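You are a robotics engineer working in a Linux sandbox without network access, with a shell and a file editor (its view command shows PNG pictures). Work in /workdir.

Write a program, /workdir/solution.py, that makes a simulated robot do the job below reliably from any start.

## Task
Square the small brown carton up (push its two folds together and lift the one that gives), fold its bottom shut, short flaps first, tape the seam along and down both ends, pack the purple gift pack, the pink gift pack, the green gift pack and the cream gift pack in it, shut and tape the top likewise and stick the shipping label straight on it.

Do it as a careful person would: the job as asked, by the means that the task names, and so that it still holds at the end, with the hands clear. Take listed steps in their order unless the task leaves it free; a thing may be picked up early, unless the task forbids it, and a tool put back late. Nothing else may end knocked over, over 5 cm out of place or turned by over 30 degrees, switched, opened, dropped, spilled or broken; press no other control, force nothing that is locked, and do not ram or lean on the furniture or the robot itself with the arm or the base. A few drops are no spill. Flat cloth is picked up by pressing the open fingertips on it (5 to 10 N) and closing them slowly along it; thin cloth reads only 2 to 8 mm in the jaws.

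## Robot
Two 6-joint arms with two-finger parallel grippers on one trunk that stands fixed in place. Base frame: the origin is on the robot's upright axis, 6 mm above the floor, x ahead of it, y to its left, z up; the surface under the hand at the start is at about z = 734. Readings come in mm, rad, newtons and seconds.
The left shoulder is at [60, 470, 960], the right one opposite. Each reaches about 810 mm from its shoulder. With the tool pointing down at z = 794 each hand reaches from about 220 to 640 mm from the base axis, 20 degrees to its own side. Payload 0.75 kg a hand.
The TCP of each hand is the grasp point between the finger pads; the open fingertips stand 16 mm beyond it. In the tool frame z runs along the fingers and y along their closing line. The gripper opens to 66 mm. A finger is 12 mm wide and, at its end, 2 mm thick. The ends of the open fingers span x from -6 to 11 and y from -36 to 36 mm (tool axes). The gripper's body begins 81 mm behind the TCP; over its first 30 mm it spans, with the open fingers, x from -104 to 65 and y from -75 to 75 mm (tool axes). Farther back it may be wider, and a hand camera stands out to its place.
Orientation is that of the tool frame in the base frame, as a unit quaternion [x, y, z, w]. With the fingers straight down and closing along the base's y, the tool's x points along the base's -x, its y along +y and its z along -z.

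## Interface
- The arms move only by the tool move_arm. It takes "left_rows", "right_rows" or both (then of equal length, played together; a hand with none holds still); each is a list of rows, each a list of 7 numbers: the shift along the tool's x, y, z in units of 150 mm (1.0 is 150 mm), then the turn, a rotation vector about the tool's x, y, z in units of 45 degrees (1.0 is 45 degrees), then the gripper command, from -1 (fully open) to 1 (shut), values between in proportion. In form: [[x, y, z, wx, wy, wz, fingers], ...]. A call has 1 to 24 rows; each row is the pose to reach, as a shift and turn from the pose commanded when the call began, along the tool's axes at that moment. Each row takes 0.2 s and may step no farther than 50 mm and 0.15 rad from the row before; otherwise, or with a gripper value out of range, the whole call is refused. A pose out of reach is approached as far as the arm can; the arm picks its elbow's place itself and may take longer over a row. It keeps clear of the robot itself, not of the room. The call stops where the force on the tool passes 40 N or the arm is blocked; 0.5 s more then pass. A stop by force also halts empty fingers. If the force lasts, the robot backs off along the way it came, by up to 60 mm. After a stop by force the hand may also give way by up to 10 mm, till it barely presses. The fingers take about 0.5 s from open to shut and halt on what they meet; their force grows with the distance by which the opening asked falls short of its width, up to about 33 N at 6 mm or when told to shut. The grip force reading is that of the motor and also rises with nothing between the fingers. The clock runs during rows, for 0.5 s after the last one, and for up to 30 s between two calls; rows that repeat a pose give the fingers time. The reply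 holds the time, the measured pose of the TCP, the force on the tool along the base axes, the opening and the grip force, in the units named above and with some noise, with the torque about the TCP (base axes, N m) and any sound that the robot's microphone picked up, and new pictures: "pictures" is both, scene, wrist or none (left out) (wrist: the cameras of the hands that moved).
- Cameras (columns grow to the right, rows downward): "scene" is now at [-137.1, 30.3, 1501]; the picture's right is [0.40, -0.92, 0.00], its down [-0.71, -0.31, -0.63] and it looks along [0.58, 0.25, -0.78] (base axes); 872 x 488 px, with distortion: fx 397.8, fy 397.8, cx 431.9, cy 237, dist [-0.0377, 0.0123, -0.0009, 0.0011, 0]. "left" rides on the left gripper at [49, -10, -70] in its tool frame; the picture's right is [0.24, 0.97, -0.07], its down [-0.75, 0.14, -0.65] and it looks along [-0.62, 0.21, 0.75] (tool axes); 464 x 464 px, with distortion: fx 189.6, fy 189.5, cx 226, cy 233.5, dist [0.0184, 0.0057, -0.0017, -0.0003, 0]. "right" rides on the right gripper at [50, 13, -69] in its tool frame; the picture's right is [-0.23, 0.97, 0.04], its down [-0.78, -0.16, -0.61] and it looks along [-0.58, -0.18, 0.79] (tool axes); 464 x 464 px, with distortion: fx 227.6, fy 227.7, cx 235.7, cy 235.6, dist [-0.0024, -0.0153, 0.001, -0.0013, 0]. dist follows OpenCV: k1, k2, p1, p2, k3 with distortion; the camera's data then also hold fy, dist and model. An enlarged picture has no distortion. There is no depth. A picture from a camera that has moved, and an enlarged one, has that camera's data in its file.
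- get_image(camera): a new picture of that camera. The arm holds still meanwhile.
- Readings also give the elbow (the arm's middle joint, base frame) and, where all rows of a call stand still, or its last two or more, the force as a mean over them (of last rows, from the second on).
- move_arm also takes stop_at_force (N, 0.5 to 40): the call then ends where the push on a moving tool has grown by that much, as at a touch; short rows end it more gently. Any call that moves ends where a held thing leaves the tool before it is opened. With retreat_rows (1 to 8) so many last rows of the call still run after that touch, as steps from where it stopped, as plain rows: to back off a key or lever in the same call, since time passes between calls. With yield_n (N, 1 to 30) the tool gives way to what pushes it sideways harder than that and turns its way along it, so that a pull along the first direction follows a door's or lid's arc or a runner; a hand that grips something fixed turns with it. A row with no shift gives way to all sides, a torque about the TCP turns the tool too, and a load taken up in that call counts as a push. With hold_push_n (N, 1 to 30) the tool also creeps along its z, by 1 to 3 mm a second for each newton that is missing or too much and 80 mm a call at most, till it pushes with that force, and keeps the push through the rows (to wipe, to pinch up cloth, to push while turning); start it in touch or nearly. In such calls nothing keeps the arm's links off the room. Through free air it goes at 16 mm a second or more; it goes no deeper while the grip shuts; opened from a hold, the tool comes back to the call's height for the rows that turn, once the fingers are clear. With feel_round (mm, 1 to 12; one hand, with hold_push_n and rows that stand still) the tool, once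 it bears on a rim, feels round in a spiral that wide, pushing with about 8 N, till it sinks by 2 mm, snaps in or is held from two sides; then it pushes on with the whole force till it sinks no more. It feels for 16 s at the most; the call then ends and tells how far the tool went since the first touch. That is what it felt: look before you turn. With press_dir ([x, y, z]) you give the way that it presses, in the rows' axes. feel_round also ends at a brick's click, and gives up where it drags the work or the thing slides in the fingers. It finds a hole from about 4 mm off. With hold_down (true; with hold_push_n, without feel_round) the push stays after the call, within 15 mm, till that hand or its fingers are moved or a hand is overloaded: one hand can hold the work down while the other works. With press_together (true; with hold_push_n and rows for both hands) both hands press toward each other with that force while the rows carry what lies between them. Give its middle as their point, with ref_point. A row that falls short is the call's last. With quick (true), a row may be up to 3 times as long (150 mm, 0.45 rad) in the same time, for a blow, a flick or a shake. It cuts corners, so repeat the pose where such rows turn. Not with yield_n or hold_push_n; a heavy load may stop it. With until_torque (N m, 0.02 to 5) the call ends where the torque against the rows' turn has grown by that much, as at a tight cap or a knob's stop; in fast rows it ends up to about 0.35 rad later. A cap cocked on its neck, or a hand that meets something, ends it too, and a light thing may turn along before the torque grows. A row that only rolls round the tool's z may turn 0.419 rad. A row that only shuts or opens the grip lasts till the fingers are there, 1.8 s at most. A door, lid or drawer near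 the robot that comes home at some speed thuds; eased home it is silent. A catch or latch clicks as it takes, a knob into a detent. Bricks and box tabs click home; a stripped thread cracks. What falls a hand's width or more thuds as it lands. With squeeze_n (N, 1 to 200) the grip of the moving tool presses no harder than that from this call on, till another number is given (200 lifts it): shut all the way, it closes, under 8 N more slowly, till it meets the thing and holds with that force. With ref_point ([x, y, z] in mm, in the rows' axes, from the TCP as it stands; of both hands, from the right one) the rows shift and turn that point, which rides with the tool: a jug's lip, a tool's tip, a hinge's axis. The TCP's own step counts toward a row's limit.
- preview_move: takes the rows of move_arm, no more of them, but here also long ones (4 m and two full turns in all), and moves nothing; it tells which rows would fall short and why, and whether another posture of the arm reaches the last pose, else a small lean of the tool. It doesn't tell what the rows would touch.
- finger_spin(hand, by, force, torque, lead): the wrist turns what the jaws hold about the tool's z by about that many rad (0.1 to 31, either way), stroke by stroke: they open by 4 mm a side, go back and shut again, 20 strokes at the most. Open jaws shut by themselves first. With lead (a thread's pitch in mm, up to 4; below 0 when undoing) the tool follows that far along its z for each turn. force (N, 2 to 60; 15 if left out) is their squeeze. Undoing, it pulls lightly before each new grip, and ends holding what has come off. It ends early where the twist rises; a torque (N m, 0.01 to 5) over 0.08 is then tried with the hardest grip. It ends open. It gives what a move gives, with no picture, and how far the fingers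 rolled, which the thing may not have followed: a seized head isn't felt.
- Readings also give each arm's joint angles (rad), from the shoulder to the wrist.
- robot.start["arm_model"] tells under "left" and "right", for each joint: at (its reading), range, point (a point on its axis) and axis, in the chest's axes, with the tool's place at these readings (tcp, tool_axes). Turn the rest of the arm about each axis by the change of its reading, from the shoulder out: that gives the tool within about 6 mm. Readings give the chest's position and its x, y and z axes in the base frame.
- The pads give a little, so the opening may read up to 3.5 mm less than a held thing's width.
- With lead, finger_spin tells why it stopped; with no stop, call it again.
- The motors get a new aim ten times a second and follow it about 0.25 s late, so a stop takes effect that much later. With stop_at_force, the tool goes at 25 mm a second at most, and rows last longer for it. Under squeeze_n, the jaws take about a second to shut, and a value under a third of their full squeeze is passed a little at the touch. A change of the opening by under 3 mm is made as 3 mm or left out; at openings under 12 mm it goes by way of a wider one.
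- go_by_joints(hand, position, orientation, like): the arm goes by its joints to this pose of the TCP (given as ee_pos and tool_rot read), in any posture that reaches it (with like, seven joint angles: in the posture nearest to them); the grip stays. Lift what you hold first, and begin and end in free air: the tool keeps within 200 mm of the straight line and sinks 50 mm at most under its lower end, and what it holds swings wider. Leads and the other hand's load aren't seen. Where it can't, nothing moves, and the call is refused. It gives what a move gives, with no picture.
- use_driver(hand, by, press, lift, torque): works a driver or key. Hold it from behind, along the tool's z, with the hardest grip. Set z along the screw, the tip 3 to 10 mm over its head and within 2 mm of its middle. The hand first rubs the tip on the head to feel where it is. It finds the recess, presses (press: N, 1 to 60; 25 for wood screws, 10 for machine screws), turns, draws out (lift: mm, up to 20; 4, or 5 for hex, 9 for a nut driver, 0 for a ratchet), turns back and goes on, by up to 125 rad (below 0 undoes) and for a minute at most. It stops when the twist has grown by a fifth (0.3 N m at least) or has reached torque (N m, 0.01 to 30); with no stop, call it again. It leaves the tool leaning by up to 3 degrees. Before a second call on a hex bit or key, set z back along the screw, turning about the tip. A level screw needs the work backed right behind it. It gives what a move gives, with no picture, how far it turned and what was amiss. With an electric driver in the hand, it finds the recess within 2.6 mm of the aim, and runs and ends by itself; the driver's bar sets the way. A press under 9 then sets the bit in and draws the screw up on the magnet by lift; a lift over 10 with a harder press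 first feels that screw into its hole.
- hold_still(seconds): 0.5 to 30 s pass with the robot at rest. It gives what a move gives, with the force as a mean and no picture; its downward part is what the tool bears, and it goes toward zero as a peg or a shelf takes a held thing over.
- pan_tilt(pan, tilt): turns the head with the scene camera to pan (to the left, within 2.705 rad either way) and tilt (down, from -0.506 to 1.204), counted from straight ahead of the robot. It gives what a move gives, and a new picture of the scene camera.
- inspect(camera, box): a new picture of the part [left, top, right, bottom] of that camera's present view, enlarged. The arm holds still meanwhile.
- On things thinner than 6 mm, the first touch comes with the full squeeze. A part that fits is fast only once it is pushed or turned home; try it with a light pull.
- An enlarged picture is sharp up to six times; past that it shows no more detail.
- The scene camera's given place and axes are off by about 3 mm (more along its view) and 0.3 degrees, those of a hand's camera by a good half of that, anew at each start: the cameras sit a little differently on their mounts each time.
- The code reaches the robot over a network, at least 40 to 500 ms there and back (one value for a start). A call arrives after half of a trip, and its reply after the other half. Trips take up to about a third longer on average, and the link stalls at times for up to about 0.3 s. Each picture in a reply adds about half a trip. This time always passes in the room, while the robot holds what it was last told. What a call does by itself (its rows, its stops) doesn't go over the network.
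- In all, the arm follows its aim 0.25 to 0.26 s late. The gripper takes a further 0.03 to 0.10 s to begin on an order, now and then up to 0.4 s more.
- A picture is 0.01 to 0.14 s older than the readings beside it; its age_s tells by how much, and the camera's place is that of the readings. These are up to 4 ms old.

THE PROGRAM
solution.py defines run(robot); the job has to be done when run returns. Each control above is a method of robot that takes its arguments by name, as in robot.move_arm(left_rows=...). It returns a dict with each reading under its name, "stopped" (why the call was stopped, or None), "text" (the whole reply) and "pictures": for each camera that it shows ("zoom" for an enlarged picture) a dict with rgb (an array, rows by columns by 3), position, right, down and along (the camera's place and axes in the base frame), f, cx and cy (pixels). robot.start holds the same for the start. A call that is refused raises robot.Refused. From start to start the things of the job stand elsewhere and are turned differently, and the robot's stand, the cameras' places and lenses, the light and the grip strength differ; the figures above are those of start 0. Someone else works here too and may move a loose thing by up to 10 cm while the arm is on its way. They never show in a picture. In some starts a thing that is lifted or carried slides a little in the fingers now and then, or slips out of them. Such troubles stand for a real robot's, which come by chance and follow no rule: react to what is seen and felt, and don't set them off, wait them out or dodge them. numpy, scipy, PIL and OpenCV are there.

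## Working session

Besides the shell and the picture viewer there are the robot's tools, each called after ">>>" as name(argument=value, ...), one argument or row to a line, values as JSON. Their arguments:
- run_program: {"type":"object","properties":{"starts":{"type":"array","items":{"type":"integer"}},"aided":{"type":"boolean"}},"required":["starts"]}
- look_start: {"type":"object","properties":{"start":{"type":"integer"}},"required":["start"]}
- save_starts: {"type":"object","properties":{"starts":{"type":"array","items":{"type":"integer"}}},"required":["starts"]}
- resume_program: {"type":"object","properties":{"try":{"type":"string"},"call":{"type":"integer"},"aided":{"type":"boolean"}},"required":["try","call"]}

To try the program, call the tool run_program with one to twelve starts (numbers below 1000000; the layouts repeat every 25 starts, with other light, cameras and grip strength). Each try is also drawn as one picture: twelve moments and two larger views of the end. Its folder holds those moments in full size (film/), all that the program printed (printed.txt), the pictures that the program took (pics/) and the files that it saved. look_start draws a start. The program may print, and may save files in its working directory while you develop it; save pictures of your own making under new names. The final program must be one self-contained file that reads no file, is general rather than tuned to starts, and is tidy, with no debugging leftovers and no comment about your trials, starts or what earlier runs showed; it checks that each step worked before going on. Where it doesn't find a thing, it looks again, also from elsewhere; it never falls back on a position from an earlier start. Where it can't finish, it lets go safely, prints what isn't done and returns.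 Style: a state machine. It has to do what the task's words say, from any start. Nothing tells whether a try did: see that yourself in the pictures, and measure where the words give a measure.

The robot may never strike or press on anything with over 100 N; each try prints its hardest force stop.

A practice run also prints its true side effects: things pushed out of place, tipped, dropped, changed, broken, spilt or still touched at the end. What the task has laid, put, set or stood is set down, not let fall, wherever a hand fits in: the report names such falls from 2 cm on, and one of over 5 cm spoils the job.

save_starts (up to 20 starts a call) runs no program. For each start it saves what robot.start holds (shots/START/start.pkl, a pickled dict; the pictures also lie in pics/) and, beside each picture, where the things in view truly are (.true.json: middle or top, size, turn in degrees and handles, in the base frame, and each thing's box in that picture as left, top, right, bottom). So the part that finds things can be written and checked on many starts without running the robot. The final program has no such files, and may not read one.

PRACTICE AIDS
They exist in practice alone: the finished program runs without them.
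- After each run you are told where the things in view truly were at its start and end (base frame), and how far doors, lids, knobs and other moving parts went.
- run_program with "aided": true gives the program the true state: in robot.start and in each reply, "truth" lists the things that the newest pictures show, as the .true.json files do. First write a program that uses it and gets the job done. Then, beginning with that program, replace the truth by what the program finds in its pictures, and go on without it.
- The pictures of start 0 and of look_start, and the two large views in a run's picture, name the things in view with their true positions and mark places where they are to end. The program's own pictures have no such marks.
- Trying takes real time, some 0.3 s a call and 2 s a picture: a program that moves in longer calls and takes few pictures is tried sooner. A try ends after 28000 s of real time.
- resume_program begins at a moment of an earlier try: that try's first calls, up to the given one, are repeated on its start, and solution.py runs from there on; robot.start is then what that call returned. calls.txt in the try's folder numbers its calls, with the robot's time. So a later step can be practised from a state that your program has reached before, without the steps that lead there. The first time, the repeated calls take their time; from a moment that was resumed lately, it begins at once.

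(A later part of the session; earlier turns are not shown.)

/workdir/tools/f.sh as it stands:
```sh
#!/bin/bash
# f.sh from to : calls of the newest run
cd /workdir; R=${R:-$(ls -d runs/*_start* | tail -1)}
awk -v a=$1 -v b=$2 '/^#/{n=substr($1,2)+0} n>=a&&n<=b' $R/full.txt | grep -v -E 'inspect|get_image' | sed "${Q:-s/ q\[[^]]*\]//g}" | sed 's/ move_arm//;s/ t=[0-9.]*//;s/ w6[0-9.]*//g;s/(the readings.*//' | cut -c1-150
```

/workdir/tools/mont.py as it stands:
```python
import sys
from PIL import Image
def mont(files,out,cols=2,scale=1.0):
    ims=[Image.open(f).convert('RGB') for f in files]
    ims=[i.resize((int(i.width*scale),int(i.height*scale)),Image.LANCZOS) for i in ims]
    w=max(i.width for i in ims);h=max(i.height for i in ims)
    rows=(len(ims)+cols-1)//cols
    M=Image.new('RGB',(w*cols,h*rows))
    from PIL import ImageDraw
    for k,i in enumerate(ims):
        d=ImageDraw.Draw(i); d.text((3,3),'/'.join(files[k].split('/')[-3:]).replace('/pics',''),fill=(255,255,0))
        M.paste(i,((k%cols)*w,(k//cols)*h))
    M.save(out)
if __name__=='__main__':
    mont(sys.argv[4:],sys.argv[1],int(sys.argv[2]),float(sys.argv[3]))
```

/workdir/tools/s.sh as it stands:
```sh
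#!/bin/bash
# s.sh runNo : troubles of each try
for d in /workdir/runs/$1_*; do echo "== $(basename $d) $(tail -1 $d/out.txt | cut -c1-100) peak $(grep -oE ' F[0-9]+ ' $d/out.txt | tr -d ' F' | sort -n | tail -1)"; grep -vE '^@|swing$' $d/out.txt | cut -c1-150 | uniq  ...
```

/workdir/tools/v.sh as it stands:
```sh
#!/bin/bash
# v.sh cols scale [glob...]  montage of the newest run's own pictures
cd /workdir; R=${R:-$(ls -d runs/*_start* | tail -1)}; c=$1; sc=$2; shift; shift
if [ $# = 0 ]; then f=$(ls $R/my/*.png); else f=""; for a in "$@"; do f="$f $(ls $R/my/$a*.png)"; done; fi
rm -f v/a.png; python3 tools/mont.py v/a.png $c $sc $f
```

>>> run_program(
  starts=[1003,1012,1013,1014,1015,1016,1017,1018],
)

```text
start 1003: the program ran to its end; ended at 808 s after 367 calls; force stops 0; side effects: none; picture: runs/145_start1003/film.png
truly, at the start (base frame, mm): small brown carton middle [440.0, 53.0, 743.0], turned -102.0 degrees; purple gift pack middle [334.0, 389.0, 758.0], turned -87.0 degrees; small brown carton inside top [396.0, 62.0, 830.0], turned -102.0 degrees; pink gift pack middle [662.0, 220.0, 758.0], turned -79.0 degrees; green gift pack middle [549.0, 341.0, 758.0], turned -75.0 degrees; cream gift pack middle [423.0, 346.0, 758.0], turned -83.0 degrees; shipping label middle [712.0, -182.0, 817.0], turned -95.0 degrees; small brown carton left bottom flap middle [359.0, 106.0, 750.0], turned to 0.0 degrees (shut 90.0, open 0.0); small brown carton back bottom flap middle [314.0, -94.0, 753.0], turned to 0.0 degrees (shut 90.0, open 0.0); small brown carton front bottom flap middle [348.0, 72.0, 743.0], turned to 0.0 degrees (shut 90.0, open 0.0); small brown carton left wall middle [447.0, 88.0, 750.0], turned to 2.0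 degrees (shut 90.0, open 0.0); small brown carton back wall middle [405.0, -113.0, 753.0], turned to 178.0 degrees (shut 90.0, open 0.0); small brown carton left top flap middle [535.0, 69.0, 750.0], turned to 0.0 degrees (shut 90.0, open 0.0); small brown carton back top flap middle [497.0, -132.0, 753.0], turned to 0.0 degrees (shut 90.0, open 0.0); small brown carton front top flap middle [532.0, 34.0, 743.0], turned to 0.0 degrees (shut 90.0, open 0.0)
truly, at the end (base frame, mm): small brown carton middle [345.0, -66.0, 794.0], turned 155.0 degrees; purple gift pack middle [327.0, 39.0, 765.0], turned -114.0 degrees; small brown carton inside top [382.0, 12.0, 749.0], turned 155.0 degrees; pink gift pack middle [662.0, 220.0, 758.0], turned -79.0 degrees; green gift pack middle [549.0, 341.0, 758.0], turned -75.0 degrees; cream gift pack middle [423.0, 346.0, 758.0], turned -83.0 degrees; shipping label middle [712.0, -182.0, 817.0], turned -95.0 degrees; red tape gun middle [488.0, -341.0, 770.0], turned 18.0 degrees; small brown carton back top flap middle [424.0, 111.0, 883.0], turned to -27.7 degrees (shut 90.0, open 0.0); small brown carton front top flap middle [336.0, -85.0, 883.0], turned to -27.9 degrees (shut 90.0, open 0.0)
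truly, parts that move: small brown carton left bottom flap turns from 90 (shut) to 0 (open) degrees: 0 at the start, -2.1 to 162.5 on the way, 90.5 at the end; small brown carton back bottom flap turns from 90 (shut) to 0 (open) degrees: 0 at the start, 0 to 90.3 on the way, 90.3 at the end; small brown carton front bottom flap turns from 90 (shut) to 0 (open) degrees: 0 at the start, 0 to 90.5 on the way, 90.3 at the end; small brown carton left wall turns from 90 (shut) to 0 (open) degrees: 2 at the start, 2 to 133.2 on the way, 88.4 at the end; small brown carton back wall turns from 90 (shut) to 0 (open) degrees: 178 at the start, 46.8 to 178 on the way, 91.6 at the end; small brown carton left top flap turns from 90 (shut) to 0 (open) degrees: 0 at the start, 0 to 0.1 on the way, 0.1 at the end; small brown carton back top flap turns from 90 (shut) to 0 (open) degrees: 0 at the start, -44.5 to 1.3 on the way, -27.7 at the end; small brown carton front top flap turns from 90 (shut) to 0 (open) degrees: 0 at the start, -44.5 to 2.7 on the way, -27.9 at the end

start 1012: the program ran to its end; ended at 1076 s after 508 calls; force stops 0; side effects: none; picture: runs/145_start1012/film.png
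truly, at the start (base frame, mm): small brown carton middle [443.0, 128.0, 744.0], turned -110.0 degrees; purple gift pack middle [381.0, 360.0, 759.0], turned -88.0 degrees; small brown carton inside top [401.0, 143.0, 831.0], turned -110.0 degrees; pink gift pack middle [571.0, 357.0, 759.0], turned -70.0 degrees; green gift pack middle [278.0, 361.0, 759.0], turned 103.0 degrees; cream gift pack middle [487.0, 364.0, 759.0], turned 106.0 degrees; shipping label middle [587.0, -195.0, 818.0], turned -84.0 degrees; small brown carton back wall middle [385.0, -32.0, 754.0], turned to 178.0 degrees (shut 90.0, open 0.0); small brown carton back bottom flap middle [296.0, 0.0, 754.0], turned to 0.0 degrees (shut 90.0, open 0.0); small brown carton back top flap middle [473.0, -64.0, 754.0], turned to 0.0 degrees (shut 90.0, open 0.0); small brown carton front bottom flap middle [354.0, 160.0, 744.0], turned to 0.0 degrees (shut 90.0, open 0.0); small brown carton left wall middle [455.0, 161.0, 751.0], turned to 2.0 degrees (shut 90.0, open 0.0); small brown carton left bottom flap middle [370.0, 192.0, 751.0], turned to 0.0 degrees (shut 90.0, open 0.0); small brown carton front top flap middle [531.0, 96.0, 744.0], turned to 0.0 degrees (shut 90.0, open 0.0); small brown carton left top flap middle [539.0, 131.0, 751.0], turned to 0.0 degrees (shut 90.0, open 0.0); label feeder middle [613.0, -192.0, 780.0], turned -84.0 degrees
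truly, at the end (base frame, mm): small brown carton middle [382.0, -2.0, 795.0], turned -177.0 degrees; purple gift pack middle [317.0, 79.0, 766.0], turned -86.0 degrees; small brown carton inside top [377.0, 84.0, 750.0], turned -177.0 degrees; pink gift pack middle [377.0, 92.0, 762.0], turned -88.0 degrees; green gift pack middle [306.0, 77.0, 799.0], turned 94.0 degrees; cream gift pack middle [372.0, 86.0, 795.0], turned 93.0 degrees; shipping label middle [376.0, 46.0, 848.0], turned -87.0 degrees; red tape gun middle [328.0, -353.0, 772.0], turned 23.0 degrees; white liner pad middle [404.0, -647.0, 757.0], turned -89.0 degrees; small brown carton back wall middle [371.0, 171.0, 795.0], turned to 90.3 degrees (shut 90.0, open 0.0); small brown carton back top flap middle [374.0, 128.0, 846.0], turned to 89.9 degrees (shut 90.0, open 0.0)
truly, parts that move: small brown carton back wall turns from 90 (shut) to 0 (open) degrees: 178 at the start, 46.8 to 178 on the way, 90.3 at the end; small brown carton back bottom flap turns from 90 (shut) to 0 (open) degrees: 0 at the start, 0 to 90.1 on the way, 90 at the end; small brown carton back top flap turns from 90 (shut) to 0 (open) degrees: 0 at the start, -48.9 to 89.9 on the way, 89.9 at the end; small brown carton front bottom flap turns from 90 (shut) to 0 (open) degrees: 0 at the start, 0 to 90.4 on the way, 90 at the end; small brown carton left wall turns from 90 (shut) to 0 (open) degrees: 2 at the start, 2 to 133.2 on the way, 89.7 at the end; small brown carton left bottom flap turns from 90 (shut) to 0 (open) degrees: 0 at the start, -1.3 to 163.5 on the way, 89.7 at the end; small brown carton front top flap turns from 90 (shut) to 0 (open) degrees: 0 at the start, -48.4 to 90.3 on the way, 90.1 at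 the end; small brown carton left top flap turns from 90 (shut) to 0 (open) degrees: 0 at the start, 0 to 159.6 on the way, 89.8 at the end

start 1013: the program ran to its end; ended at 1146 s after 527 calls; force stops 0; side effects: none; picture: runs/145_start1013/film.png
truly, at the start (base frame, mm): purple gift pack middle [348.0, 325.0, 762.0], turned 85.0 degrees; small brown carton inside top [411.0, 99.0, 834.0], turned -99.0 degrees; pink gift pack middle [437.0, 370.0, 762.0], turned 85.0 degrees; green gift pack middle [584.0, 401.0, 762.0], turned 56.0 degrees; cream gift pack middle [263.0, 298.0, 762.0], turned 94.0 degrees; shipping label middle [607.0, -232.0, 821.0], turned -87.0 degrees; small brown carton back bottom flap middle [337.0, -61.0, 757.0], turned to 0.0 degrees (shut 90.0, open 0.0); small brown carton back wall middle [429.0, -75.0, 757.0], turned to 178.0 degrees (shut 90.0, open 0.0); small brown carton front bottom flap middle [362.0, 107.0, 747.0], turned to 0.0 degrees (shut 90.0, open 0.0); small brown carton back top flap middle [522.0, -90.0, 757.0], turned to 0.0 degrees (shut 90.0, open 0.0); small brown carton left bottom flap middle [371.0, 141.0, 754.0], turned to 0.0 degrees (shut 90.0, open 0.0); small brown carton left wall middle [460.0, 127.0, 754.0], turned to 2.0 degrees (shut 90.0, open 0.0); small brown carton front top flap middle [548.0, 78.0, 747.0], turned to 0.0 degrees (shut 90.0, open 0.0); small brown carton left top flap middle [549.0, 114.0, 754.0], turned to 0.0 degrees (shut 90.0, open 0.0); red tape gun middle [359.0, -353.0, 774.0], turned 20.0 degrees; carton leaflet middle [707.0, 73.0, 878.0], turned -99.0 degrees
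truly, at the end (base frame, mm): small brown carton middle [390.0, -2.0, 798.0], turned -176.0 degrees; purple gift pack middle [323.0, 79.0, 769.0], turned 94.0 degrees; small brown carton inside top [384.0, 84.0, 753.0], turned -176.0 degrees; pink gift pack middle [388.0, 83.0, 765.0], turned 93.0 degrees; green gift pack middle [311.0, 79.0, 801.0], turned 93.0 degrees; cream gift pack middle [377.0, 83.0, 798.0], turned 93.0 degrees; shipping label middle [382.0, 48.0, 851.0], turned -88.0 degrees; red tape gun middle [368.0, -353.0, 774.0], turned 19.0 degrees; white liner pad middle [442.0, -668.0, 759.0], turned -86.0 degrees; small brown carton back wall middle [377.0, 171.0, 798.0], turned to 90.1 degrees (shut 90.0, open 0.0); small brown carton back top flap middle [380.0, 128.0, 849.0], turned to 89.7 degrees (shut 90.0, open 0.0)
truly, parts that move: small brown carton back bottom flap turns from 90 (shut) to 0 (open) degrees: 0 at the start, 0 to 90 on the way, 90 at the end; small brown carton back wall turns from 90 (shut) to 0 (open) degrees: 178 at the start, 46.7 to 178 on the way, 90.1 at the end; small brown carton front bottom flap turns from 90 (shut) to 0 (open) degrees: 0 at the start, -0.4 to 90.4 on the way, 90 at the end; small brown carton back top flap turns from 90 (shut) to 0 (open) degrees: 0 at the start, -44.4 to 89.8 on the way, 89.7 at the end; small brown carton left bottom flap turns from 90 (shut) to 0 (open) degrees: 0 at the start, -0.8 to 162.7 on the way, 89.7 at the end; small brown carton left wall turns from 90 (shut) to 0 (open) degrees: 2 at the start, 2 to 133.3 on the way, 89.9 at the end; small brown carton front top flap turns from 90 (shut) to 0 (open) degrees: 0 at the start, -44.6 to 90.3 on the way, 90.1 at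 the end; small brown carton left top flap turns from 90 (shut) to 0 (open) degrees: 0 at the start, 0 to 159.4 on the way, 89.8 at the end

start 1014: the program ran to its end; ended at 694 s after 371 calls; force stops 0; side effects: none; picture: runs/145_start1014/film.png
truly, at the start (base frame, mm): small brown carton middle [406.0, 126.0, 732.0], turned -86.0 degrees; purple gift pack middle [608.0, 158.0, 748.0], turned -85.0 degrees; small brown carton inside top [361.0, 123.0, 819.0], turned -86.0 degrees; pink gift pack middle [447.0, 391.0, 748.0], turned 97.0 degrees; green gift pack middle [364.0, 389.0, 748.0], turned 109.0 degrees; cream gift pack middle [295.0, 332.0, 748.0], turned 96.0 degrees; shipping label middle [665.0, -163.0, 806.0], turned -86.0 degrees; small brown carton back bottom flap middle [323.0, -50.0, 742.0], turned to 0.0 degrees (shut 90.0, open 0.0); small brown carton front bottom flap middle [312.0, 120.0, 732.0], turned to 0.0 degrees (shut 90.0, open 0.0); small brown carton back wall middle [417.0, -44.0, 742.0], turned to 178.0 degrees (shut 90.0, open 0.0); small brown carton left bottom flap middle [314.0, 155.0, 739.0], turned to 0.0 degrees (shut 90.0, open 0.0); small brown carton left wall middle [403.0, 161.0, 739.0], turned to 2.0 degrees (shut 90.0, open 0.0); small brown carton back top flap middle [510.0, -38.0, 742.0], turned to 0.0 degrees (shut 90.0, open 0.0); small brown carton front top flap middle [499.0, 132.0, 732.0], turned to 0.0 degrees (shut 90.0, open 0.0); small brown carton left top flap middle [493.0, 167.0, 739.0], turned to 0.0 degrees (shut 90.0, open 0.0); pink ribbon reel middle [639.0, 422.0, 742.0], turned -38.0 degrees
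truly, at the end (base frame, mm): small brown carton middle [345.0, -78.0, 783.0], turned 151.0 degrees; purple gift pack middle [333.0, 29.0, 756.0], turned -123.0 degrees; small brown carton inside top [386.0, -2.0, 738.0], turned 151.0 degrees; pink gift pack middle [401.0, -15.0, 762.0], turned 74.0 degrees; green gift pack middle [363.0, 389.0, 748.0], turned 109.0 degrees; cream gift pack middle [295.0, 332.0, 748.0], turned 96.0 degrees; shipping label middle [665.0, -163.0, 806.0], turned -86.0 degrees; red tape gun middle [468.0, -328.0, 760.0], turned 31.0 degrees; small brown carton front top flap middle [335.0, -96.0, 872.0], turned to -27.9 degrees (shut 90.0, open 0.0)
truly, parts that move: small brown carton back bottom flap turns from 90 (shut) to 0 (open) degrees: 0 at the start, 0 to 90.3 on the way, 90.2 at the end; small brown carton front bottom flap turns from 90 (shut) to 0 (open) degrees: 0 at the start, -0.4 to 90.4 on the way, 90.2 at the end; small brown carton back wall turns from 90 (shut) to 0 (open) degrees: 178 at the start, 45.8 to 178 on the way, 91.2 at the end; small brown carton left bottom flap turns from 90 (shut) to 0 (open) degrees: 0 at the start, -1.8 to 161.2 on the way, 89.9 at the end; small brown carton left wall turns from 90 (shut) to 0 (open) degrees: 2 at the start, 2 to 134.2 on the way, 88.8 at the end; small brown carton back top flap turns from 90 (shut) to 0 (open) degrees: 0 at the start, -48.4 to 2.1 on the way, -28.2 at the end; small brown carton front top flap turns from 90 (shut) to 0 (open) degrees: 0 at the start, -48.9 to 2.8 on the way, -27.9 at the end; small brown carton left top flap turns from 90 (shut) to 0 (open) degrees: 0 at the start, 0 to 0.1 on the way, 0.1 at the end

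start 1015: the program ran to its end; ended at 1089 s after 528 calls; force stops 0; side effects: none; picture: runs/145_start1015/film.png
truly, at the start (base frame, mm): small brown carton middle [358.0, 121.0, 746.0], turned -74.0 degrees; purple gift pack middle [468.0, 347.0, 762.0], turned -88.0 degrees; small brown carton inside top [316.0, 109.0, 833.0], turned -74.0 degrees; pink gift pack middle [383.0, 344.0, 762.0], turned -101.0 degrees; green gift pack middle [615.0, 408.0, 762.0], turned 155.0 degrees; cream gift pack middle [294.0, 364.0, 762.0], turned -88.0 degrees; shipping label middle [692.0, -161.0, 820.0], turned -90.0 degrees; small brown carton front bottom flap middle [268.0, 95.0, 746.0], turned to 0.0 degrees (shut 90.0, open 0.0); small brown carton back bottom flap middle [315.0, -68.0, 756.0], turned to 0.0 degrees (shut 90.0, open 0.0); small brown carton left bottom flap middle [262.0, 130.0, 753.0], turned to 0.0 degrees (shut 90.0, open 0.0); small brown carton back wall middle [405.0, -42.0, 756.0], turned to 178.0 degrees (shut 90.0, open 0.0); small brown carton left wall middle [349.0, 155.0, 753.0], turned to 2.0 degrees (shut 90.0, open 0.0); small brown carton front top flap middle [449.0, 147.0, 746.0], turned to 0.0 degrees (shut 90.0, open 0.0); small brown carton back top flap middle [495.0, -16.0, 756.0], turned to 0.0 degrees (shut 90.0, open 0.0); small brown carton left top flap middle [435.0, 180.0, 753.0], turned to 0.0 degrees (shut 90.0, open 0.0); red tape gun middle [467.0, -271.0, 774.0], turned 56.0 degrees
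truly, at the end (base frame, mm): small brown carton middle [390.0, -8.0, 797.0], turned -178.0 degrees; purple gift pack middle [324.0, 76.0, 769.0], turned -88.0 degrees; pink gift pack middle [386.0, 80.0, 766.0], turned -89.0 degrees; green gift pack middle [313.0, 81.0, 804.0], turned 92.0 degrees; cream gift pack middle [378.0, 75.0, 800.0], turned -89.0 degrees; shipping label middle [385.0, 41.0, 850.0], turned -88.0 degrees; red tape gun middle [470.0, -265.0, 774.0], turned 55.0 degrees; small brown carton back wall middle [384.0, 166.0, 797.0], turned to 89.8 degrees (shut 90.0, open 0.0); small brown carton back top flap middle [386.0, 123.0, 848.0], turned to 90.2 degrees (shut 90.0, open 0.0)
truly, parts that move: small brown carton front bottom flap turns from 90 (shut) to 0 (open) degrees: 0 at the start, -0.7 to 90.4 on the way, 90 at the end; small brown carton back bottom flap turns from 90 (shut) to 0 (open) degrees: 0 at the start, 0 to 90.1 on the way, 90 at the end; small brown carton left bottom flap turns from 90 (shut) to 0 (open) degrees: 0 at the start, -0.3 to 164.7 on the way, 89.7 at the end; small brown carton back wall turns from 90 (shut) to 0 (open) degrees: 178 at the start, 46.2 to 178 on the way, 89.8 at the end; small brown carton left wall turns from 90 (shut) to 0 (open) degrees: 2 at the start, 2 to 133.8 on the way, 90.2 at the end; small brown carton front top flap turns from 90 (shut) to 0 (open) degrees: 0 at the start, -44.8 to 90.3 on the way, 90.2 at the end; small brown carton back top flap turns from 90 (shut) to 0 (open) degrees: 0 at the start, -44.6 to 90.3 on the way, 90.2 at the end; small brown carton left top flap turns from 90 (shut) to 0 (open) degrees: 0 at the start, 0 to 159.4 on the way, 89.9 at the end

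start 1016: the program ran to its end; ended at 1061 s after 510 calls; force stops 0; side effects: none; picture: runs/145_start1016/film.png
truly, at the start (base frame, mm): small brown carton middle [443.0, 88.0, 743.0], turned -93.0 degrees; purple gift pack middle [422.0, 306.0, 758.0], turned -95.0 degrees; small brown carton inside top [399.0, 91.0, 829.0], turned -93.0 degrees; pink gift pack middle [647.0, 369.0, 758.0], turned -172.0 degrees; green gift pack middle [516.0, 298.0, 758.0], turned -92.0 degrees; cream gift pack middle [328.0, 316.0, 758.0], turned 94.0 degrees; shipping label middle [666.0, -230.0, 816.0], turned -93.0 degrees; small brown carton back bottom flap middle [340.0, -76.0, 753.0], turned to 0.0 degrees (shut 90.0, open 0.0); small brown carton front bottom flap middle [349.0, 93.0, 743.0], turned to 0.0 degrees (shut 90.0, open 0.0); small brown carton left bottom flap middle [355.0, 128.0, 750.0], turned to 0.0 degrees (shut 90.0, open 0.0); small brown carton back wall middle [434.0, -81.0, 753.0], turned to 178.0 degrees (shut 90.0, open 0.0); small brown carton left wall middle [445.0, 123.0, 750.0], turned to 2.0 degrees (shut 90.0, open 0.0); small brown carton back top flap middle [527.0, -87.0, 753.0], turned to 0.0 degrees (shut 90.0, open 0.0); small brown carton front top flap middle [537.0, 83.0, 743.0], turned to 0.0 degrees (shut 90.0, open 0.0); small brown carton left top flap middle [535.0, 118.0, 750.0], turned to 0.0 degrees (shut 90.0, open 0.0); red tape gun middle [428.0, -354.0, 770.0], turned -49.0 degrees
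truly, at the end (base frame, mm): small brown carton middle [394.0, 4.0, 793.0], turned -173.0 degrees; purple gift pack middle [321.0, 81.0, 765.0], turned -84.0 degrees; small brown carton inside top [384.0, 90.0, 749.0], turned -173.0 degrees; pink gift pack middle [391.0, 89.0, 762.0], turned 96.0 degrees; green gift pack middle [316.0, 81.0, 799.0], turned -86.0 degrees; cream gift pack middle [383.0, 88.0, 796.0], turned 96.0 degrees; shipping label middle [379.0, 53.0, 847.0], turned -83.0 degrees; red tape gun middle [436.0, -363.0, 770.0], turned -42.0 degrees; small brown carton back wall middle [372.0, 176.0, 793.0], turned to 90.6 degrees (shut 90.0, open 0.0); small brown carton back top flap middle [377.0, 133.0, 844.0], turned to 89.9 degrees (shut 90.0, open 0.0)
truly, parts that move: small brown carton back bottom flap turns from 90 (shut) to 0 (open) degrees: 0 at the start, -0.2 to 90.3 on the way, 90 at the end; small brown carton front bottom flap turns from 90 (shut) to 0 (open) degrees: 0 at the start, 0 to 90.3 on the way, 90 at the end; small brown carton left bottom flap turns from 90 (shut) to 0 (open) degrees: 0 at the start, -1.6 to 161.4 on the way, 89.7 at the end; small brown carton back wall turns from 90 (shut) to 0 (open) degrees: 178 at the start, 46.4 to 178 on the way, 90.6 at the end; small brown carton left wall turns from 90 (shut) to 0 (open) degrees: 2 at the start, 2 to 133.6 on the way, 89.4 at the end; small brown carton back top flap turns from 90 (shut) to 0 (open) degrees: 0 at the start, -47.3 to 90 on the way, 89.9 at the end; small brown carton front top flap turns from 90 (shut) to 0 (open) degrees: 0 at the start, -48.4 to 90.3 on the way, 90.1 at the end; small brown carton left top flap turns from 90 (shut) to 0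 (open) degrees: 0 at the start, 0 to 161.3 on the way, 89.8 at the end

start 1017: the program ran to its end; ended at 1242 s after 565 calls; force stops 0; side effects: none; picture: runs/145_start1017/film.png
truly, at the start (base frame, mm): small brown carton middle [374.0, 85.0, 743.0], turned -96.0 degrees; purple gift pack middle [583.0, 94.0, 760.0], turned -70.0 degrees; small brown carton inside top [329.0, 90.0, 830.0], turned -96.0 degrees; pink gift pack middle [375.0, 318.0, 760.0], turned 69.0 degrees; green gift pack middle [561.0, 289.0, 760.0], turned -74.0 degrees; cream gift pack middle [454.0, 310.0, 760.0], turned -102.0 degrees; shipping label middle [578.0, -245.0, 817.0], turned -96.0 degrees; small brown carton left wall middle [378.0, 120.0, 750.0], turned to 2.0 degrees (shut 90.0, open 0.0); small brown carton left bottom flap middle [288.0, 130.0, 750.0], turned to 0.0 degrees (shut 90.0, open 0.0); small brown carton left top flap middle [467.0, 110.0, 750.0], turned to 0.0 degrees (shut 90.0, open 0.0); small brown carton back bottom flap middle [261.0, -74.0, 753.0], turned to 0.0 degrees (shut 90.0, open 0.0); small brown carton front bottom flap middle [280.0, 95.0, 743.0], turned to 0.0 degrees (shut 90.0, open 0.0); small brown carton back wall middle [355.0, -84.0, 753.0], turned to 178.0 degrees (shut 90.0, open 0.0); small brown carton front top flap middle [467.0, 74.0, 743.0], turned to 0.0 degrees (shut 90.0, open 0.0); small brown carton back top flap middle [448.0, -95.0, 753.0], turned to 0.0 degrees (shut 90.0, open 0.0)
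truly, at the end (base frame, mm): small brown carton middle [391.0, -8.0, 794.0], turned -177.0 degrees; purple gift pack middle [324.0, 75.0, 767.0], turned -86.0 degrees; small brown carton inside top [387.0, 79.0, 749.0], turned -177.0 degrees; green gift pack middle [310.0, 80.0, 805.0], turned -86.0 degrees; cream gift pack middle [381.0, 76.0, 801.0], turned -88.0 degrees; shipping label middle [379.0, 41.0, 847.0], turned -89.0 degrees; red tape gun middle [364.0, -374.0, 770.0], turned 39.0 degrees; white liner pad middle [387.0, -687.0, 754.0], turned -90.0 degrees; small brown carton back wall middle [380.0, 165.0, 794.0], turned to 90.9 degrees (shut 90.0, open 0.0); small brown carton back top flap middle [383.0, 122.0, 844.0], turned to 90.1 degrees (shut 90.0, open 0.0)
truly, parts that move: small brown carton left wall turns from 90 (shut) to 0 (open) degrees: 2 at the start, 2 to 133.4 on the way, 89.1 at the end; small brown carton left bottom flap turns from 90 (shut) to 0 (open) degrees: 0 at the start, -1.4 to 162.4 on the way, 89.7 at the end; small brown carton left top flap turns from 90 (shut) to 0 (open) degrees: 0 at the start, 0 to 161.3 on the way, 89.8 at the end; small brown carton back bottom flap turns from 90 (shut) to 0 (open) degrees: 0 at the start, -0.3 to 90.2 on the way, 90 at the end; small brown carton front bottom flap turns from 90 (shut) to 0 (open) degrees: 0 at the start, 0 to 90.4 on the way, 90 at the end; small brown carton back wall turns from 90 (shut) to 0 (open) degrees: 178 at the start, 46.6 to 178 on the way, 90.9 at the end; small brown carton front top flap turns from 90 (shut) to 0 (open) degrees: 0 at the start, -48.5 to 90.3 on the way, 90.1 at the end; small brown carton back top flap turns from 90 (shut)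 to 0 (open) degrees: 0 at the start, -49.3 to 90.2 on the way, 90.1 at the end

start 1018: the program ran to its end; ended at 1010 s after 506 calls; force stops 0; side effects: none; picture: runs/145_start1018/film.png
truly, at the start (base frame, mm): small brown carton middle [350.0, 104.0, 738.0], turned -88.0 degrees; purple gift pack middle [628.0, 331.0, 753.0], turned 89.0 degrees; small brown carton inside top [305.0, 102.0, 825.0], turned -88.0 degrees; pink gift pack middle [402.0, 341.0, 753.0], turned -84.0 degrees; green gift pack middle [285.0, 347.0, 753.0], turned 105.0 degrees; cream gift pack middle [469.0, 304.0, 753.0], turned 92.0 degrees; shipping label middle [607.0, -179.0, 812.0], turned -95.0 degrees; small brown carton back bottom flap middle [263.0, -70.0, 748.0], turned to 0.0 degrees (shut 90.0, open 0.0); small brown carton back wall middle [357.0, -66.0, 748.0], turned to 178.0 degrees (shut 90.0, open 0.0); small brown carton front bottom flap middle [256.0, 100.0, 738.0], turned to 0.0 degrees (shut 90.0, open 0.0); small brown carton left bottom flap middle [258.0, 135.0, 745.0], turned to 0.0 degrees (shut 90.0, open 0.0); small brown carton left wall middle [348.0, 139.0, 745.0], turned to 2.0 degrees (shut 90.0, open 0.0); small brown carton back top flap middle [451.0, -62.0, 748.0], turned to 0.0 degrees (shut 90.0, open 0.0); small brown carton front top flap middle [443.0, 108.0, 738.0], turned to 0.0 degrees (shut 90.0, open 0.0); small brown carton left top flap middle [438.0, 143.0, 745.0], turned to 0.0 degrees (shut 90.0, open 0.0); gold ribbon reel middle [684.0, 489.0, 747.0], turned -105.0 degrees
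truly, at the end (base frame, mm): small brown carton middle [392.0, -1.0, 789.0], turned -175.0 degrees; purple gift pack middle [325.0, 78.0, 760.0], turned 96.0 degrees; pink gift pack middle [390.0, 83.0, 757.0], turned -84.0 degrees; green gift pack middle [314.0, 76.0, 794.0], turned 95.0 degrees; cream gift pack middle [383.0, 82.0, 790.0], turned 95.0 degrees; shipping label middle [382.0, 48.0, 842.0], turned -86.0 degrees; red tape gun middle [425.0, -411.0, 766.0], turned -27.0 degrees; small brown carton back wall middle [377.0, 172.0, 789.0], turned to 90.5 degrees (shut 90.0, open 0.0); small brown carton back top flap middle [380.0, 129.0, 840.0], turned to 90.2 degrees (shut 90.0, open 0.0); white liner pad middle [489.0, -662.0, 750.0], turned -85.0 degrees
truly, parts that move: small brown carton back bottom flap turns from 90 (shut) to 0 (open) degrees: 0 at the start, -0.1 to 90.3 on the way, 90 at the end; small brown carton back wall turns from 90 (shut) to 0 (open) degrees: 178 at the start, 46.1 to 178 on the way, 90.5 at the end; small brown carton front bottom flap turns from 90 (shut) to 0 (open) degrees: 0 at the start, 0 to 90.3 on the way, 90 at the end; small brown carton left bottom flap turns from 90 (shut) to 0 (open) degrees: 0 at the start, -1.4 to 161.9 on the way, 89.7 at the end; small brown carton left wall turns from 90 (shut) to 0 (open) degrees: 2 at the start, 2 to 133.9 on the way, 89.5 at the end; small brown carton back top flap turns from 90 (shut) to 0 (open) degrees: 0 at the start, -47.7 to 90.3 on the way, 90.2 at the end; small brown carton front top flap turns from 90 (shut) to 0 (open) degrees: 0 at the start, -47.5 to 90.3 on the way, 90.2 at the end; small brown carton left top flap turns from 90 (shut) to 0 (open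) degrees: 0 at the start, 0 to 161.3 on the way, 89.9 at the end
```

```bash
cd /workdir && tools/s.sh 145; echo; tail -14 runs/145_start1003/out.txt | cut -c1-420; echo; tail -14 runs/145_start1014/out.txt | cut -c1-520; grep cal0 runs/145_start10{03,14}/out.txt | cut -c1-300
```

```text
== 145_start1003 @367 END ['pack the pink gift pack'] peak 27
      5 pack_gift: a thing is no longer where it was
== 145_start1012 @508 END [] peak 33
== 145_start1013 @527 END [] peak 31
      1 pack_gift: a thing is no longer where it was
== 145_start1014 @371 END ['pack the pink gift pack'] peak 27
      1    #334 L824 !! left hand out of reach: row 1 (row 1: the arm can't take that pose from this posture; short by 0.0 mm and 0.07 rad)
      1 pack_gift: left hand out of reach, approached as far as the arm can: row 1 (row 1: the arm can't take that pose from this posture
      4 pack_gift: the pink gift pack is not to be seen
== 145_start1015 @528 END [] peak 32
      1 pack_gift: a thing is no longer where it was
== 145_start1016 @510 END [] peak 25
== 145_start1017 @565 END [] peak 37
      1 clear_packs: a thing is no longer where it was
      1    #298 L695 !! right hand out of reach: row 2 (row 2: the arm would meet the robot's body; short by 3.0 mm and 0.0 rad)
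      1 flip_carton: right hand out of reach, approached as far as the arm can: row 2 (row 2: the arm would meet the robot's body
      1 check_flipped: the carton has not turned over
== 145_start1018 @506 END [] peak 23

@259 check_flipped F9 1s #266C0.73 [403,-16,794] yaw62.3 th91.8 [-1,1,-2,2] #266C0.47 [403,-17,877] yaw62.7 th91.2 [90,90,93,88] #267C0.75 [403,-16,794] yaw62.3 th91.9 [-1,1,-2,2]
@267 spread_flaps F12 1s #268C0.74 [404,-16,794] yaw62.3 th91.9 [-1,1,-2,2] #280C0.70 [382,12,794] yaw64.8 th91.9 [-1,1,-30,-28]
@280 pack_gift F12 2s #281C0.70 [382,13,794] yaw64.7 th91.9 [-1,1,-30,-28] #282p0.42 #286S0.62/0.78[-4,1,0] #291C0.74 [382,12,794] yaw64.7 th91.9 [-1,1,-30,-28] #293H0.80[-2,-1,-3][0,0,0] #299S0.82
pack_gift: a thing is no longer where it was
@301 pack_gift F13 1s #302C0.73 [383,12,795] yaw64.6 th92.1 [-1,1,-30,-28] #303p0.26 #307S0.55/0.76
pack_gift: a thing is no longer where it was
@311 pack_gift F10 2s #312C0.74 [383,12,795] yaw64.6 th92.1 [-1,1,-30,-28] #313p0.26 #315p0.36 #317p0.44 #321S0.51/0.75
pack_gift: a thing is no longer where it was
@325 pack_gift F14 2s #326C0.73 [383,12,795] yaw64.6 th92.1 [-1,1,-30,-28] #327p0.26 #329p0.36 #331p0.45 #335S0.64/0.75
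pack_gift: a thing is no longer where it was
@339 pack_gift F14 2s #340C0.74 [383,12,795] yaw64.6 th92.0 [-1,1,-30,-28] #341p0.26 #343p0.36 #345p0.44 #349S0.56/0.75
pack_gift: a thing is no longer where it was
@353 pack_gift F14 2s #354C0.74 [383,12,795] yaw64.5 th91.8 [-1,2,-30,-28] #355p0.25 #357p0.37 #359p0.45 #363S0.54/0.76
@367 END ['pack the pink gift pack']

@296 pack_gift F11 2s #297C0.75 [379,11,785] yaw64.6 th91.4 [0,1,-30,-28] #298p0.28 #302S0.66/0.82[-10,0,0] #307C0.71 [379,11,785] yaw64.5 th91.4 [0,1,-30,-28] #309H0.76[-7,-1,-1][2,0,-1] #315S0.78
   #334 L824 !! left hand out of reach: row 1 (row 1: the arm can't take that pose from this posture; short by 0.0 mm and 0.07 rad)
pack_gift: left hand out of reach, approached as far as the arm can: row 1 (row 1: the arm can't take that pose from this posture
   #339 swing
@317 pack_gift F20 2s #318C0.75 [379,11,785] yaw64.6 th91.4 [0,1,-30,-28] #319p0.36 #323S0.51/0.84[22,-1,0] #328C0.71 [379,11,785] yaw64.5 th91.6 [-1,1,-30,-28] #330H0.60[-15,0,2][0,10,0]
pack_gift: the pink gift pack is not to be seen
@339 pack_gift F7 1s #340C0.74 [383,-3,785] yaw61.3 th91.6 [-1,1,-30,-28] #341p0.00 #341p0.00 #342p0.00 #342p0.00 #344p0.00 #344p0.00
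pack_gift: the pink gift pack is not to be seen
@347 pack_gift F7 1s #348C0.72 [383,-3,786] yaw61.3 th91.5 [-1,1,-30,-28] #349p0.00 #349p0.00 #350p0.00 #350p0.00 #352p0.00 #352p0.00
pack_gift: the pink gift pack is not to be seen
@355 pack_gift F7 1s #356C0.73 [383,-4,786] yaw61.3 th91.7 [-1,1,-30,-28] #357p0.00 #357p0.00 #358p0.00 #358p0.00 #360p0.00 #360p0.00
pack_gift: the pink gift pack is not to be seen
@363 pack_gift F7 1s #364C0.73 [383,-4,786] yaw61.3 th91.7 [-1,1,-30,-28] #365p0.00 #365p0.00 #366p0.00 #366p0.00 #368p0.00 #368p0.00
@371 END ['pack the pink gift pack']
runs/145_start1003/out.txt:@19 calibrate_arms F8 26s #42cal0.68 [ 0.1 0.4 -0.1 0.1 -1. -3.2] [ 1.  0.7 -0.7 -2.9 -0.1 -2.1][5,1,-2] #43f0.45 #44S0.63
runs/145_start1014/out.txt:@19 calibrate_arms F8 25s #40cal0.66 [-0.3 0.6 -0.8 0.8 1.6 -0.6] [ 1. -0.9 0.9 -1.2 -1.7 1.1][-2,2,0] #41f0.52 #42S0.59
```

```bash
cd /workdir && cat dev/h.py | head -90; ls tools; R=runs/145_start1014 tools/f.sh 319 340 | cut -c1-230; sed -n 815,832p src/g_job.py
```

```text
"""development harness: loads src/*.py into one namespace and adds logging and resuming"""
import sys,os,glob,pickle,json
from PIL import Image
for _f in sorted(glob.glob('/workdir/src/*.py')): exec(compile(open(_f).read(),_f,'exec'))
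from scipy.optimize import least_squares
from lib import proj,ray,hit,load
np.set_printoptions(precision=1,suppress=True,linewidth=200)
I=lambda x:str(np.round(x).astype(int).tolist()).replace(' ','')
class Dev(Rig):
    def __init__(s,robot,resume=None):
        sys.stdout=open('out.txt','w',buffering=1); os.makedirs('my',exist_ok=True); s.full=open('full.txt','w',buffering=1)
        s.n=0; s.T={}; s.new=[]; s.m={}; s.log={}; s.robot=robot
        if resume:
            s.log=pickle.load(open(glob.glob(f'/workdir/runs/{resume[0]}*/log.pkl')[0],'rb')); s.n=resume[1]
            s.log={k:v for k,v in s.log.items() if k<=s.n}; s.__dict__.update(pickle.loads(s.log[s.n]))
        else: Rig.__init__(s,robot)
        for t in robot.start.get('truth') or []: s.T[t['name']]=t
    def save(s):
        d={k:v for k,v in s.__dict__.items() if k not in('robot','log','full','n')}
        d['scene']={k:(v if k!='rgb' else np.broadcast_to(np.uint8(0),v.shape)[:,:,:0]) for k,v in s.scene.items()}
        s.log[s.n]=pickle.dumps(d)
    def end(s): s.save(); pickle.dump(s.log,open('log.pkl','wb'))
    def line(s,a):
        return f"{a.side[0]} p{I(a.pose.p)} e{I(a.reading.p-a.command.p)} F{I(a.force)} w{a.width} q{I(np.degrees(a.joints))}"
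    def call(s,name,**k):
        s.save(); r=Rig.call(s,name,**k); s.n+=1; s.heard=getattr(s,'heard',[])+[w for l in re.findall('heard: (.*)',r['text']) for w in l.split(', ')]
        for n,c in r.get('pictures',{}).items():
            Image.fromarray(c['rgb']).save(f'my/{s.n:03d}_{n}.png',compress_level=1)
            json.dump({**{a:(b.tolist() if hasattr(b,'tolist') else b) for a,b in c.items() if a!='rgb'},'arms':{a.side:dict(p=a.reading.p.tolist(),R=a.reading.R.tolist(),q=a.joints.tolist(),w=a.width) for a in s.arms.values()},'truth':{t['name']:t for t in r.get('truth') or []}},open(f'my/{s.n:03d}_{n}.json','w'))
        if r.get('pictures'): s.new=r.get('truth') or []
        for t in s.new: s.T[t['name']]=t
        print(f"#{s.n} t={r.get('time_s')} {name}",*[s.line(a) for a in s.arms.values() if a.side+'_rows' in k or k.get('hand')==a.side],file=s.full)
        if name not in('inspect','get_image'):
            ex=[l[:200] for l in r['text'].split('\n') if not l.startswith(('time_s','left_','right_','chest','head pan','left joints allow','right joints allow','stops so far'))]
            if ex:
                print('   !!',ex,file=s.full)
                if not('stop_at_force' in k and len(ex)==1): print(f'#{s.n}   !!',ex)
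        return r
    def show(s,tag='',*arms): print(f'#{s.n} {tag}',' | '.join(s.line(a) for a in arms or s.arms.values()))
    def snap(s,P,half=200,key='carton'):
        c=s.scene; u=proj(c,P); h=half*c['f']/np.linalg.norm(np.asarray(P)-c['position']); H,W=c['rgb'].shape[:2]
        z=s.call('inspect',camera='scene',box=[max(0,int(u[0]-h)),max(0,int(u[1]-h)),min(W-1,int(u[0]+h)),min(H-1,int(u[1]+h))])['pictures']['zoom']
        s.truth(key); return z
    def pic(s,camera): return s.call('get_image',camera=camera)['pictures'][camera]
    def truth(s,key='carton'):
        o=[]
        for t in s.new:
            if any(k in t['name'] for k in key.split('|')) and 'leaflet' not in t['name']:
                n=t['name'].replace('small brown carton','').strip()
                if 'now' in t: o.append(f"{''.join(w[0] for w in n.split())}={t['now']:.0f}")
                elif n!='inside': o.insert(0,f"[{n} {I(t.get('centre',t.get('top')))} yaw {t.get('yaw')} tilt {t.get('tilt')}]")
        if o: print(f'#{s.n} TRUTH',' '.join(sorted(o)))
def dev(f,resume=None):
    def run(robot):
        s=Dev(robot,resume)
        try: f(s)
        except Exception:
            import traceback; print(traceback.format_exc()[-1500:])
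        s.end()
    return run
def corners(s):
    """upright, bottom up: folds A,B,C,D at wall mid height, from the truth"""
    t=s.T['small brown carton']; c=vec(*t['centre']); u=-turn(Z,t['yaw'])@X; n=np.cross(u,Z)
    th=[t['now'] if 'back' not in t['name'] else 180-t['now'] for t in s.new if t['name'].endswith('wall')][0]
    e=170*(-u*cos(th)+n*sin(th)); A=c+120*u; B=c-120*u
    return A,B,B+e,A+e,th
def draw(view,blocks,rgb,col=(0,255,0),sc=1):
    im=rgb if rgb.shape[1]!=view.size[0] else cv2.resize(rgb,None,fx=sc,fy=sc)
    o=Outline(view,blocks,12.)
    for a,b in (view.pixels(o.of(blocks))+.5)*sc-.5:
        b=(a+b)/2; cv2.line(im,tuple(int(v*16) for v in a),tuple(int(v*16) for v in b),col,1,cv2.LINE_AA,4)
    return im
def tile(ims,cols,path='/workdir/v/a.png',sc=1):
    h=max(i.shape[0] for i in ims); w=max(i.shape[1] for i in ims); o=np.zeros((h*((len(ims)-1)//cols+1),w*cols,3),np.uint8)
    for k,i in enumerate(ims): o[k//cols*h:k//cols*h+i.shape[0],k%cols*w:k%cols*w+i.shape[1]]=i
    Image.fromarray(cv2.resize(o,None,fx=sc,fy=sc,interpolation=cv2.INTER_AREA)).save(path)
def truegun(t,near=None):
    c=vec(*t['centre']); h=vec(*t['handles'][0]); best=None
    for R0 in ([near.R] if near else [turn(Z,t['yaw'])@turn(Y,a)@turn(X,t['tilt']) for a in(0,30,60)]):
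        def res(v):
            R=from_rotvec(v)@R0; return np.r_[R@vec(-94,-18,-1)+c-h,wrapped(heading(R[:,0])-t['yaw'])*np.hypot(*R[:2,0])*2,(math.degrees(math.acos(np.clip(R[2,2],-1,1)))-t['tilt'])*2]
        r=least_squares(res,np.full(3,1e-3))
        if best is None or r.cost<best[0]: best=r.cost,Pose(c,from_rotvec(r.x)@R0)
    return best[1]
def loadpic(p):
    d=json.load(open(p[:-4]+'.json')); d['rgb']=np.array(Image.open(p).convert('RGB')); return d
def pview(p,arm=None):
    c=loadpic(p); v=View(c)
    if arm is not None:
        A=c['arms'][arm.side]; v.frame=arm.forward(np.array(A['q']))@Pose(A['p'],A['R']).inverse()@v.frame
arc.py
band.py
cal.py
cal2.py
cartons.py
cmdoff.py
dry.py
dry2.py
dryall.sh
dryjit.sh
drymore.py
ed.py
f.sh
finders.py
go.sh
gunmap.py
heldv.py
j.py
jitter.py
k.py
last.py
lay.py
mont.py
moved.py
o.sh
op.py
open.py
packall.py
packfit.py
packs.py
s.py
s.sh
show.py
slips.py
still.py
sur.py
sur2.py
taped.py
tapeoff.py
tones.py
tp.py
truepose.py
v.sh
#321 L779 l p[283,471,1077] F[5,0,2] s0
#322 L783 l p[443,376,804] F[-6,1,2] s0
#324 L787 l p[448,354,755] F[-2,1,3] s0
#325 L788 l p[447,353,754] F[-4,0,4] w49.1 s13
#326 L792 l p[431,359,812] F[7,-2,-6] w49.1 s12
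#327 L809 l p[377,-3,948] F[-8,8,-3] w49.1 s12
#329 L811 l p[377,1,880] F[-7,11,0] w49.1 s12
#331 L819 l p[392,6,787] F[-1,3,18] w50.3 s13
#332 L820 l p[392,7,785] F[-4,6,17] w50.3 s12
#333 L820 l p[391,7,783] F[-1,5,20] w50.0 s13
#334 L824 l p[391,7,784] F[5,-7,5] w59.3 s2
   !! ["left hand out of reach, approached as far as the arm can: row 1 (row 1: the arm can't take that pose from this posture; short by 0.0 mm and 0.
#335 L54 r p[282,-472,1078] F[1,1,-4] s0
#336 L54 l p[391,6,784] F[0,-1,5] s0
#337 L56 l p[395,23,853] F[-2,0,-4] s0
#338 L57 l p[269,487,1047] F[5,0,2] s0
#339 L57 go_by_joints l p[280,471,1073] F[-4,1,-4] s0
        if askew and self.setbacks(self.pack_gift) < 1 + (share > 0.7):
            raise Trouble(f"the {colour} gift pack sits askew in the fingers")
        if share > 0.4 and not askew:
            grip = Pose(seen.inverse() @ left.pose.p, grip.R)
        rig.move({left: [hand(0.55 * along, height + 65, roll / 2), hand(along, rest + 45, roll), hand(along, rest, roll)]}, mm=8)
        rig.settle({left: hand(along, rest, roll)}, 3)
        if left.width < width - 6:
            raise Trouble(f"the {colour} gift pack has slipped out")
        left.held = []
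        rig.fingers([left], max(OPEN, opening(left.width + 9)))
        rig.move({left: [hand(along, rest + 45, roll), hand(0.55 * along, height + 100)]}, mm=15)
        laid = carton.frame @ Pose((0, along, rest))
        share = slide([self.eyes.wrist(left).unprinted(laid.p)], shape, laid, (12, 7, 4, 3))[1]
        rig.move({left: above})
        rig.park(left)
        if share < 0.3 and bench.pack_in(self.eyes.scene(), colour):
            raise Trouble(f"the {colour} gift pack does not lie in the carton")
        del bench.packs[colour]
```

```bash
cd /workdir && cat tools/still.py; R=runs/145_start1014 tools/v.sh 3 1 320_ 323_ 330_ 340_; grep -n "#33[0-4] " runs/145_start1014/full.txt
```

```text
import sys; sys.path.insert(0,'/workdir/dev')
from d import *
from multiprocessing import Pool
def one(R):
    out=[]
    try: S=states(R.split('/')[-1])
    except Exception: return out
    ks=sorted(S)
    for k,k2 in zip(ks,ks[1:]):
        try: job=pickle.loads(S[k])
        except Exception: continue
        b=job.bench; name=getattr(job.state,'__name__','')
        if name=='pack_gift': c=next(c for c in Job.SLOTS if c in b.packs); fr=b.packs[c]; sh=[block(Pose(-Z*b.pack_size[2]/2),b.pack_size)]; rise=.01; fr=getattr(fr,'top',fr)
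        elif name=='take_gun' and b.gun: fr,sh,rise,c=b.gun,Gun.SHAPE,.01,''
        elif name=='take_label': fr,sh,rise,c=b.label,[*Label.EDGE,Label.FEEDER],3,''
        else: continue
        P=[p for p in sorted(glob.glob(R+'/my/*t.png')) if k<int(p.split('/')[-1].split('_')[0])<=k2]
        if not P: continue
        v=wristview(P[0])[0].unprinted(fr.p)
        f0,s0=slide([v],sh,fr,(14,10,7,4,2,2),rise)
        f,s=max((slide([v],sh,fr@Pose(by),(14,10,7,4,2,2),rise) for by in grid(40,20,20)),key=lambda r:r[1])
        out.append((name,round(s0,2),round(s,2),I((fr.inverse()@f0).p),I((fr.inverse()@f).p),round((fr.inverse()@f).yaw),c,P[0][14:]))
    return out
with Pool(2) as p: A=sum(p.map(one,[R for R in sorted(glob.glob('/workdir/runs/1*_start*')) if int(R[14:17]) in(104,106,115,116,121,123)]),[])
for n in('pack_gift','take_gun','take_label'):
    a=sorted(x for x in A if x[0]==n); d=np.array([np.linalg.norm(eval(x[3])) for x in a]); print(n,len(a),'shift pct',np.percentile(d,[50,90,100]),'share',np.percentile([100*x[1] for x in a],[10,50,90]))
    for i,x in enumerate(a):
        if i<(9 if n[0]=='p' else 3) or x[2]-x[1]>.04 or d[i]>16: print('  ',*x[1:])
340:#330 L813 get_image
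341:#331 L819 move_arm l p[392,6,787] F[-1,3,18] w50.3 s13 q[49,57,51,15,72,-70]
342:#332 L820 move_arm l p[392,7,785] F[-4,6,17] w50.3 s12 q[49,57,51,15,73,-70]
343:#333 L820 move_arm l p[391,7,783] F[-1,5,20] w50.0 s13 q[49,57,51,15,73,-70]
344:#334 L824 move_arm l p[391,7,784] F[5,-7,5] w59.3 s2 q[49,57,51,15,73,-69]
```

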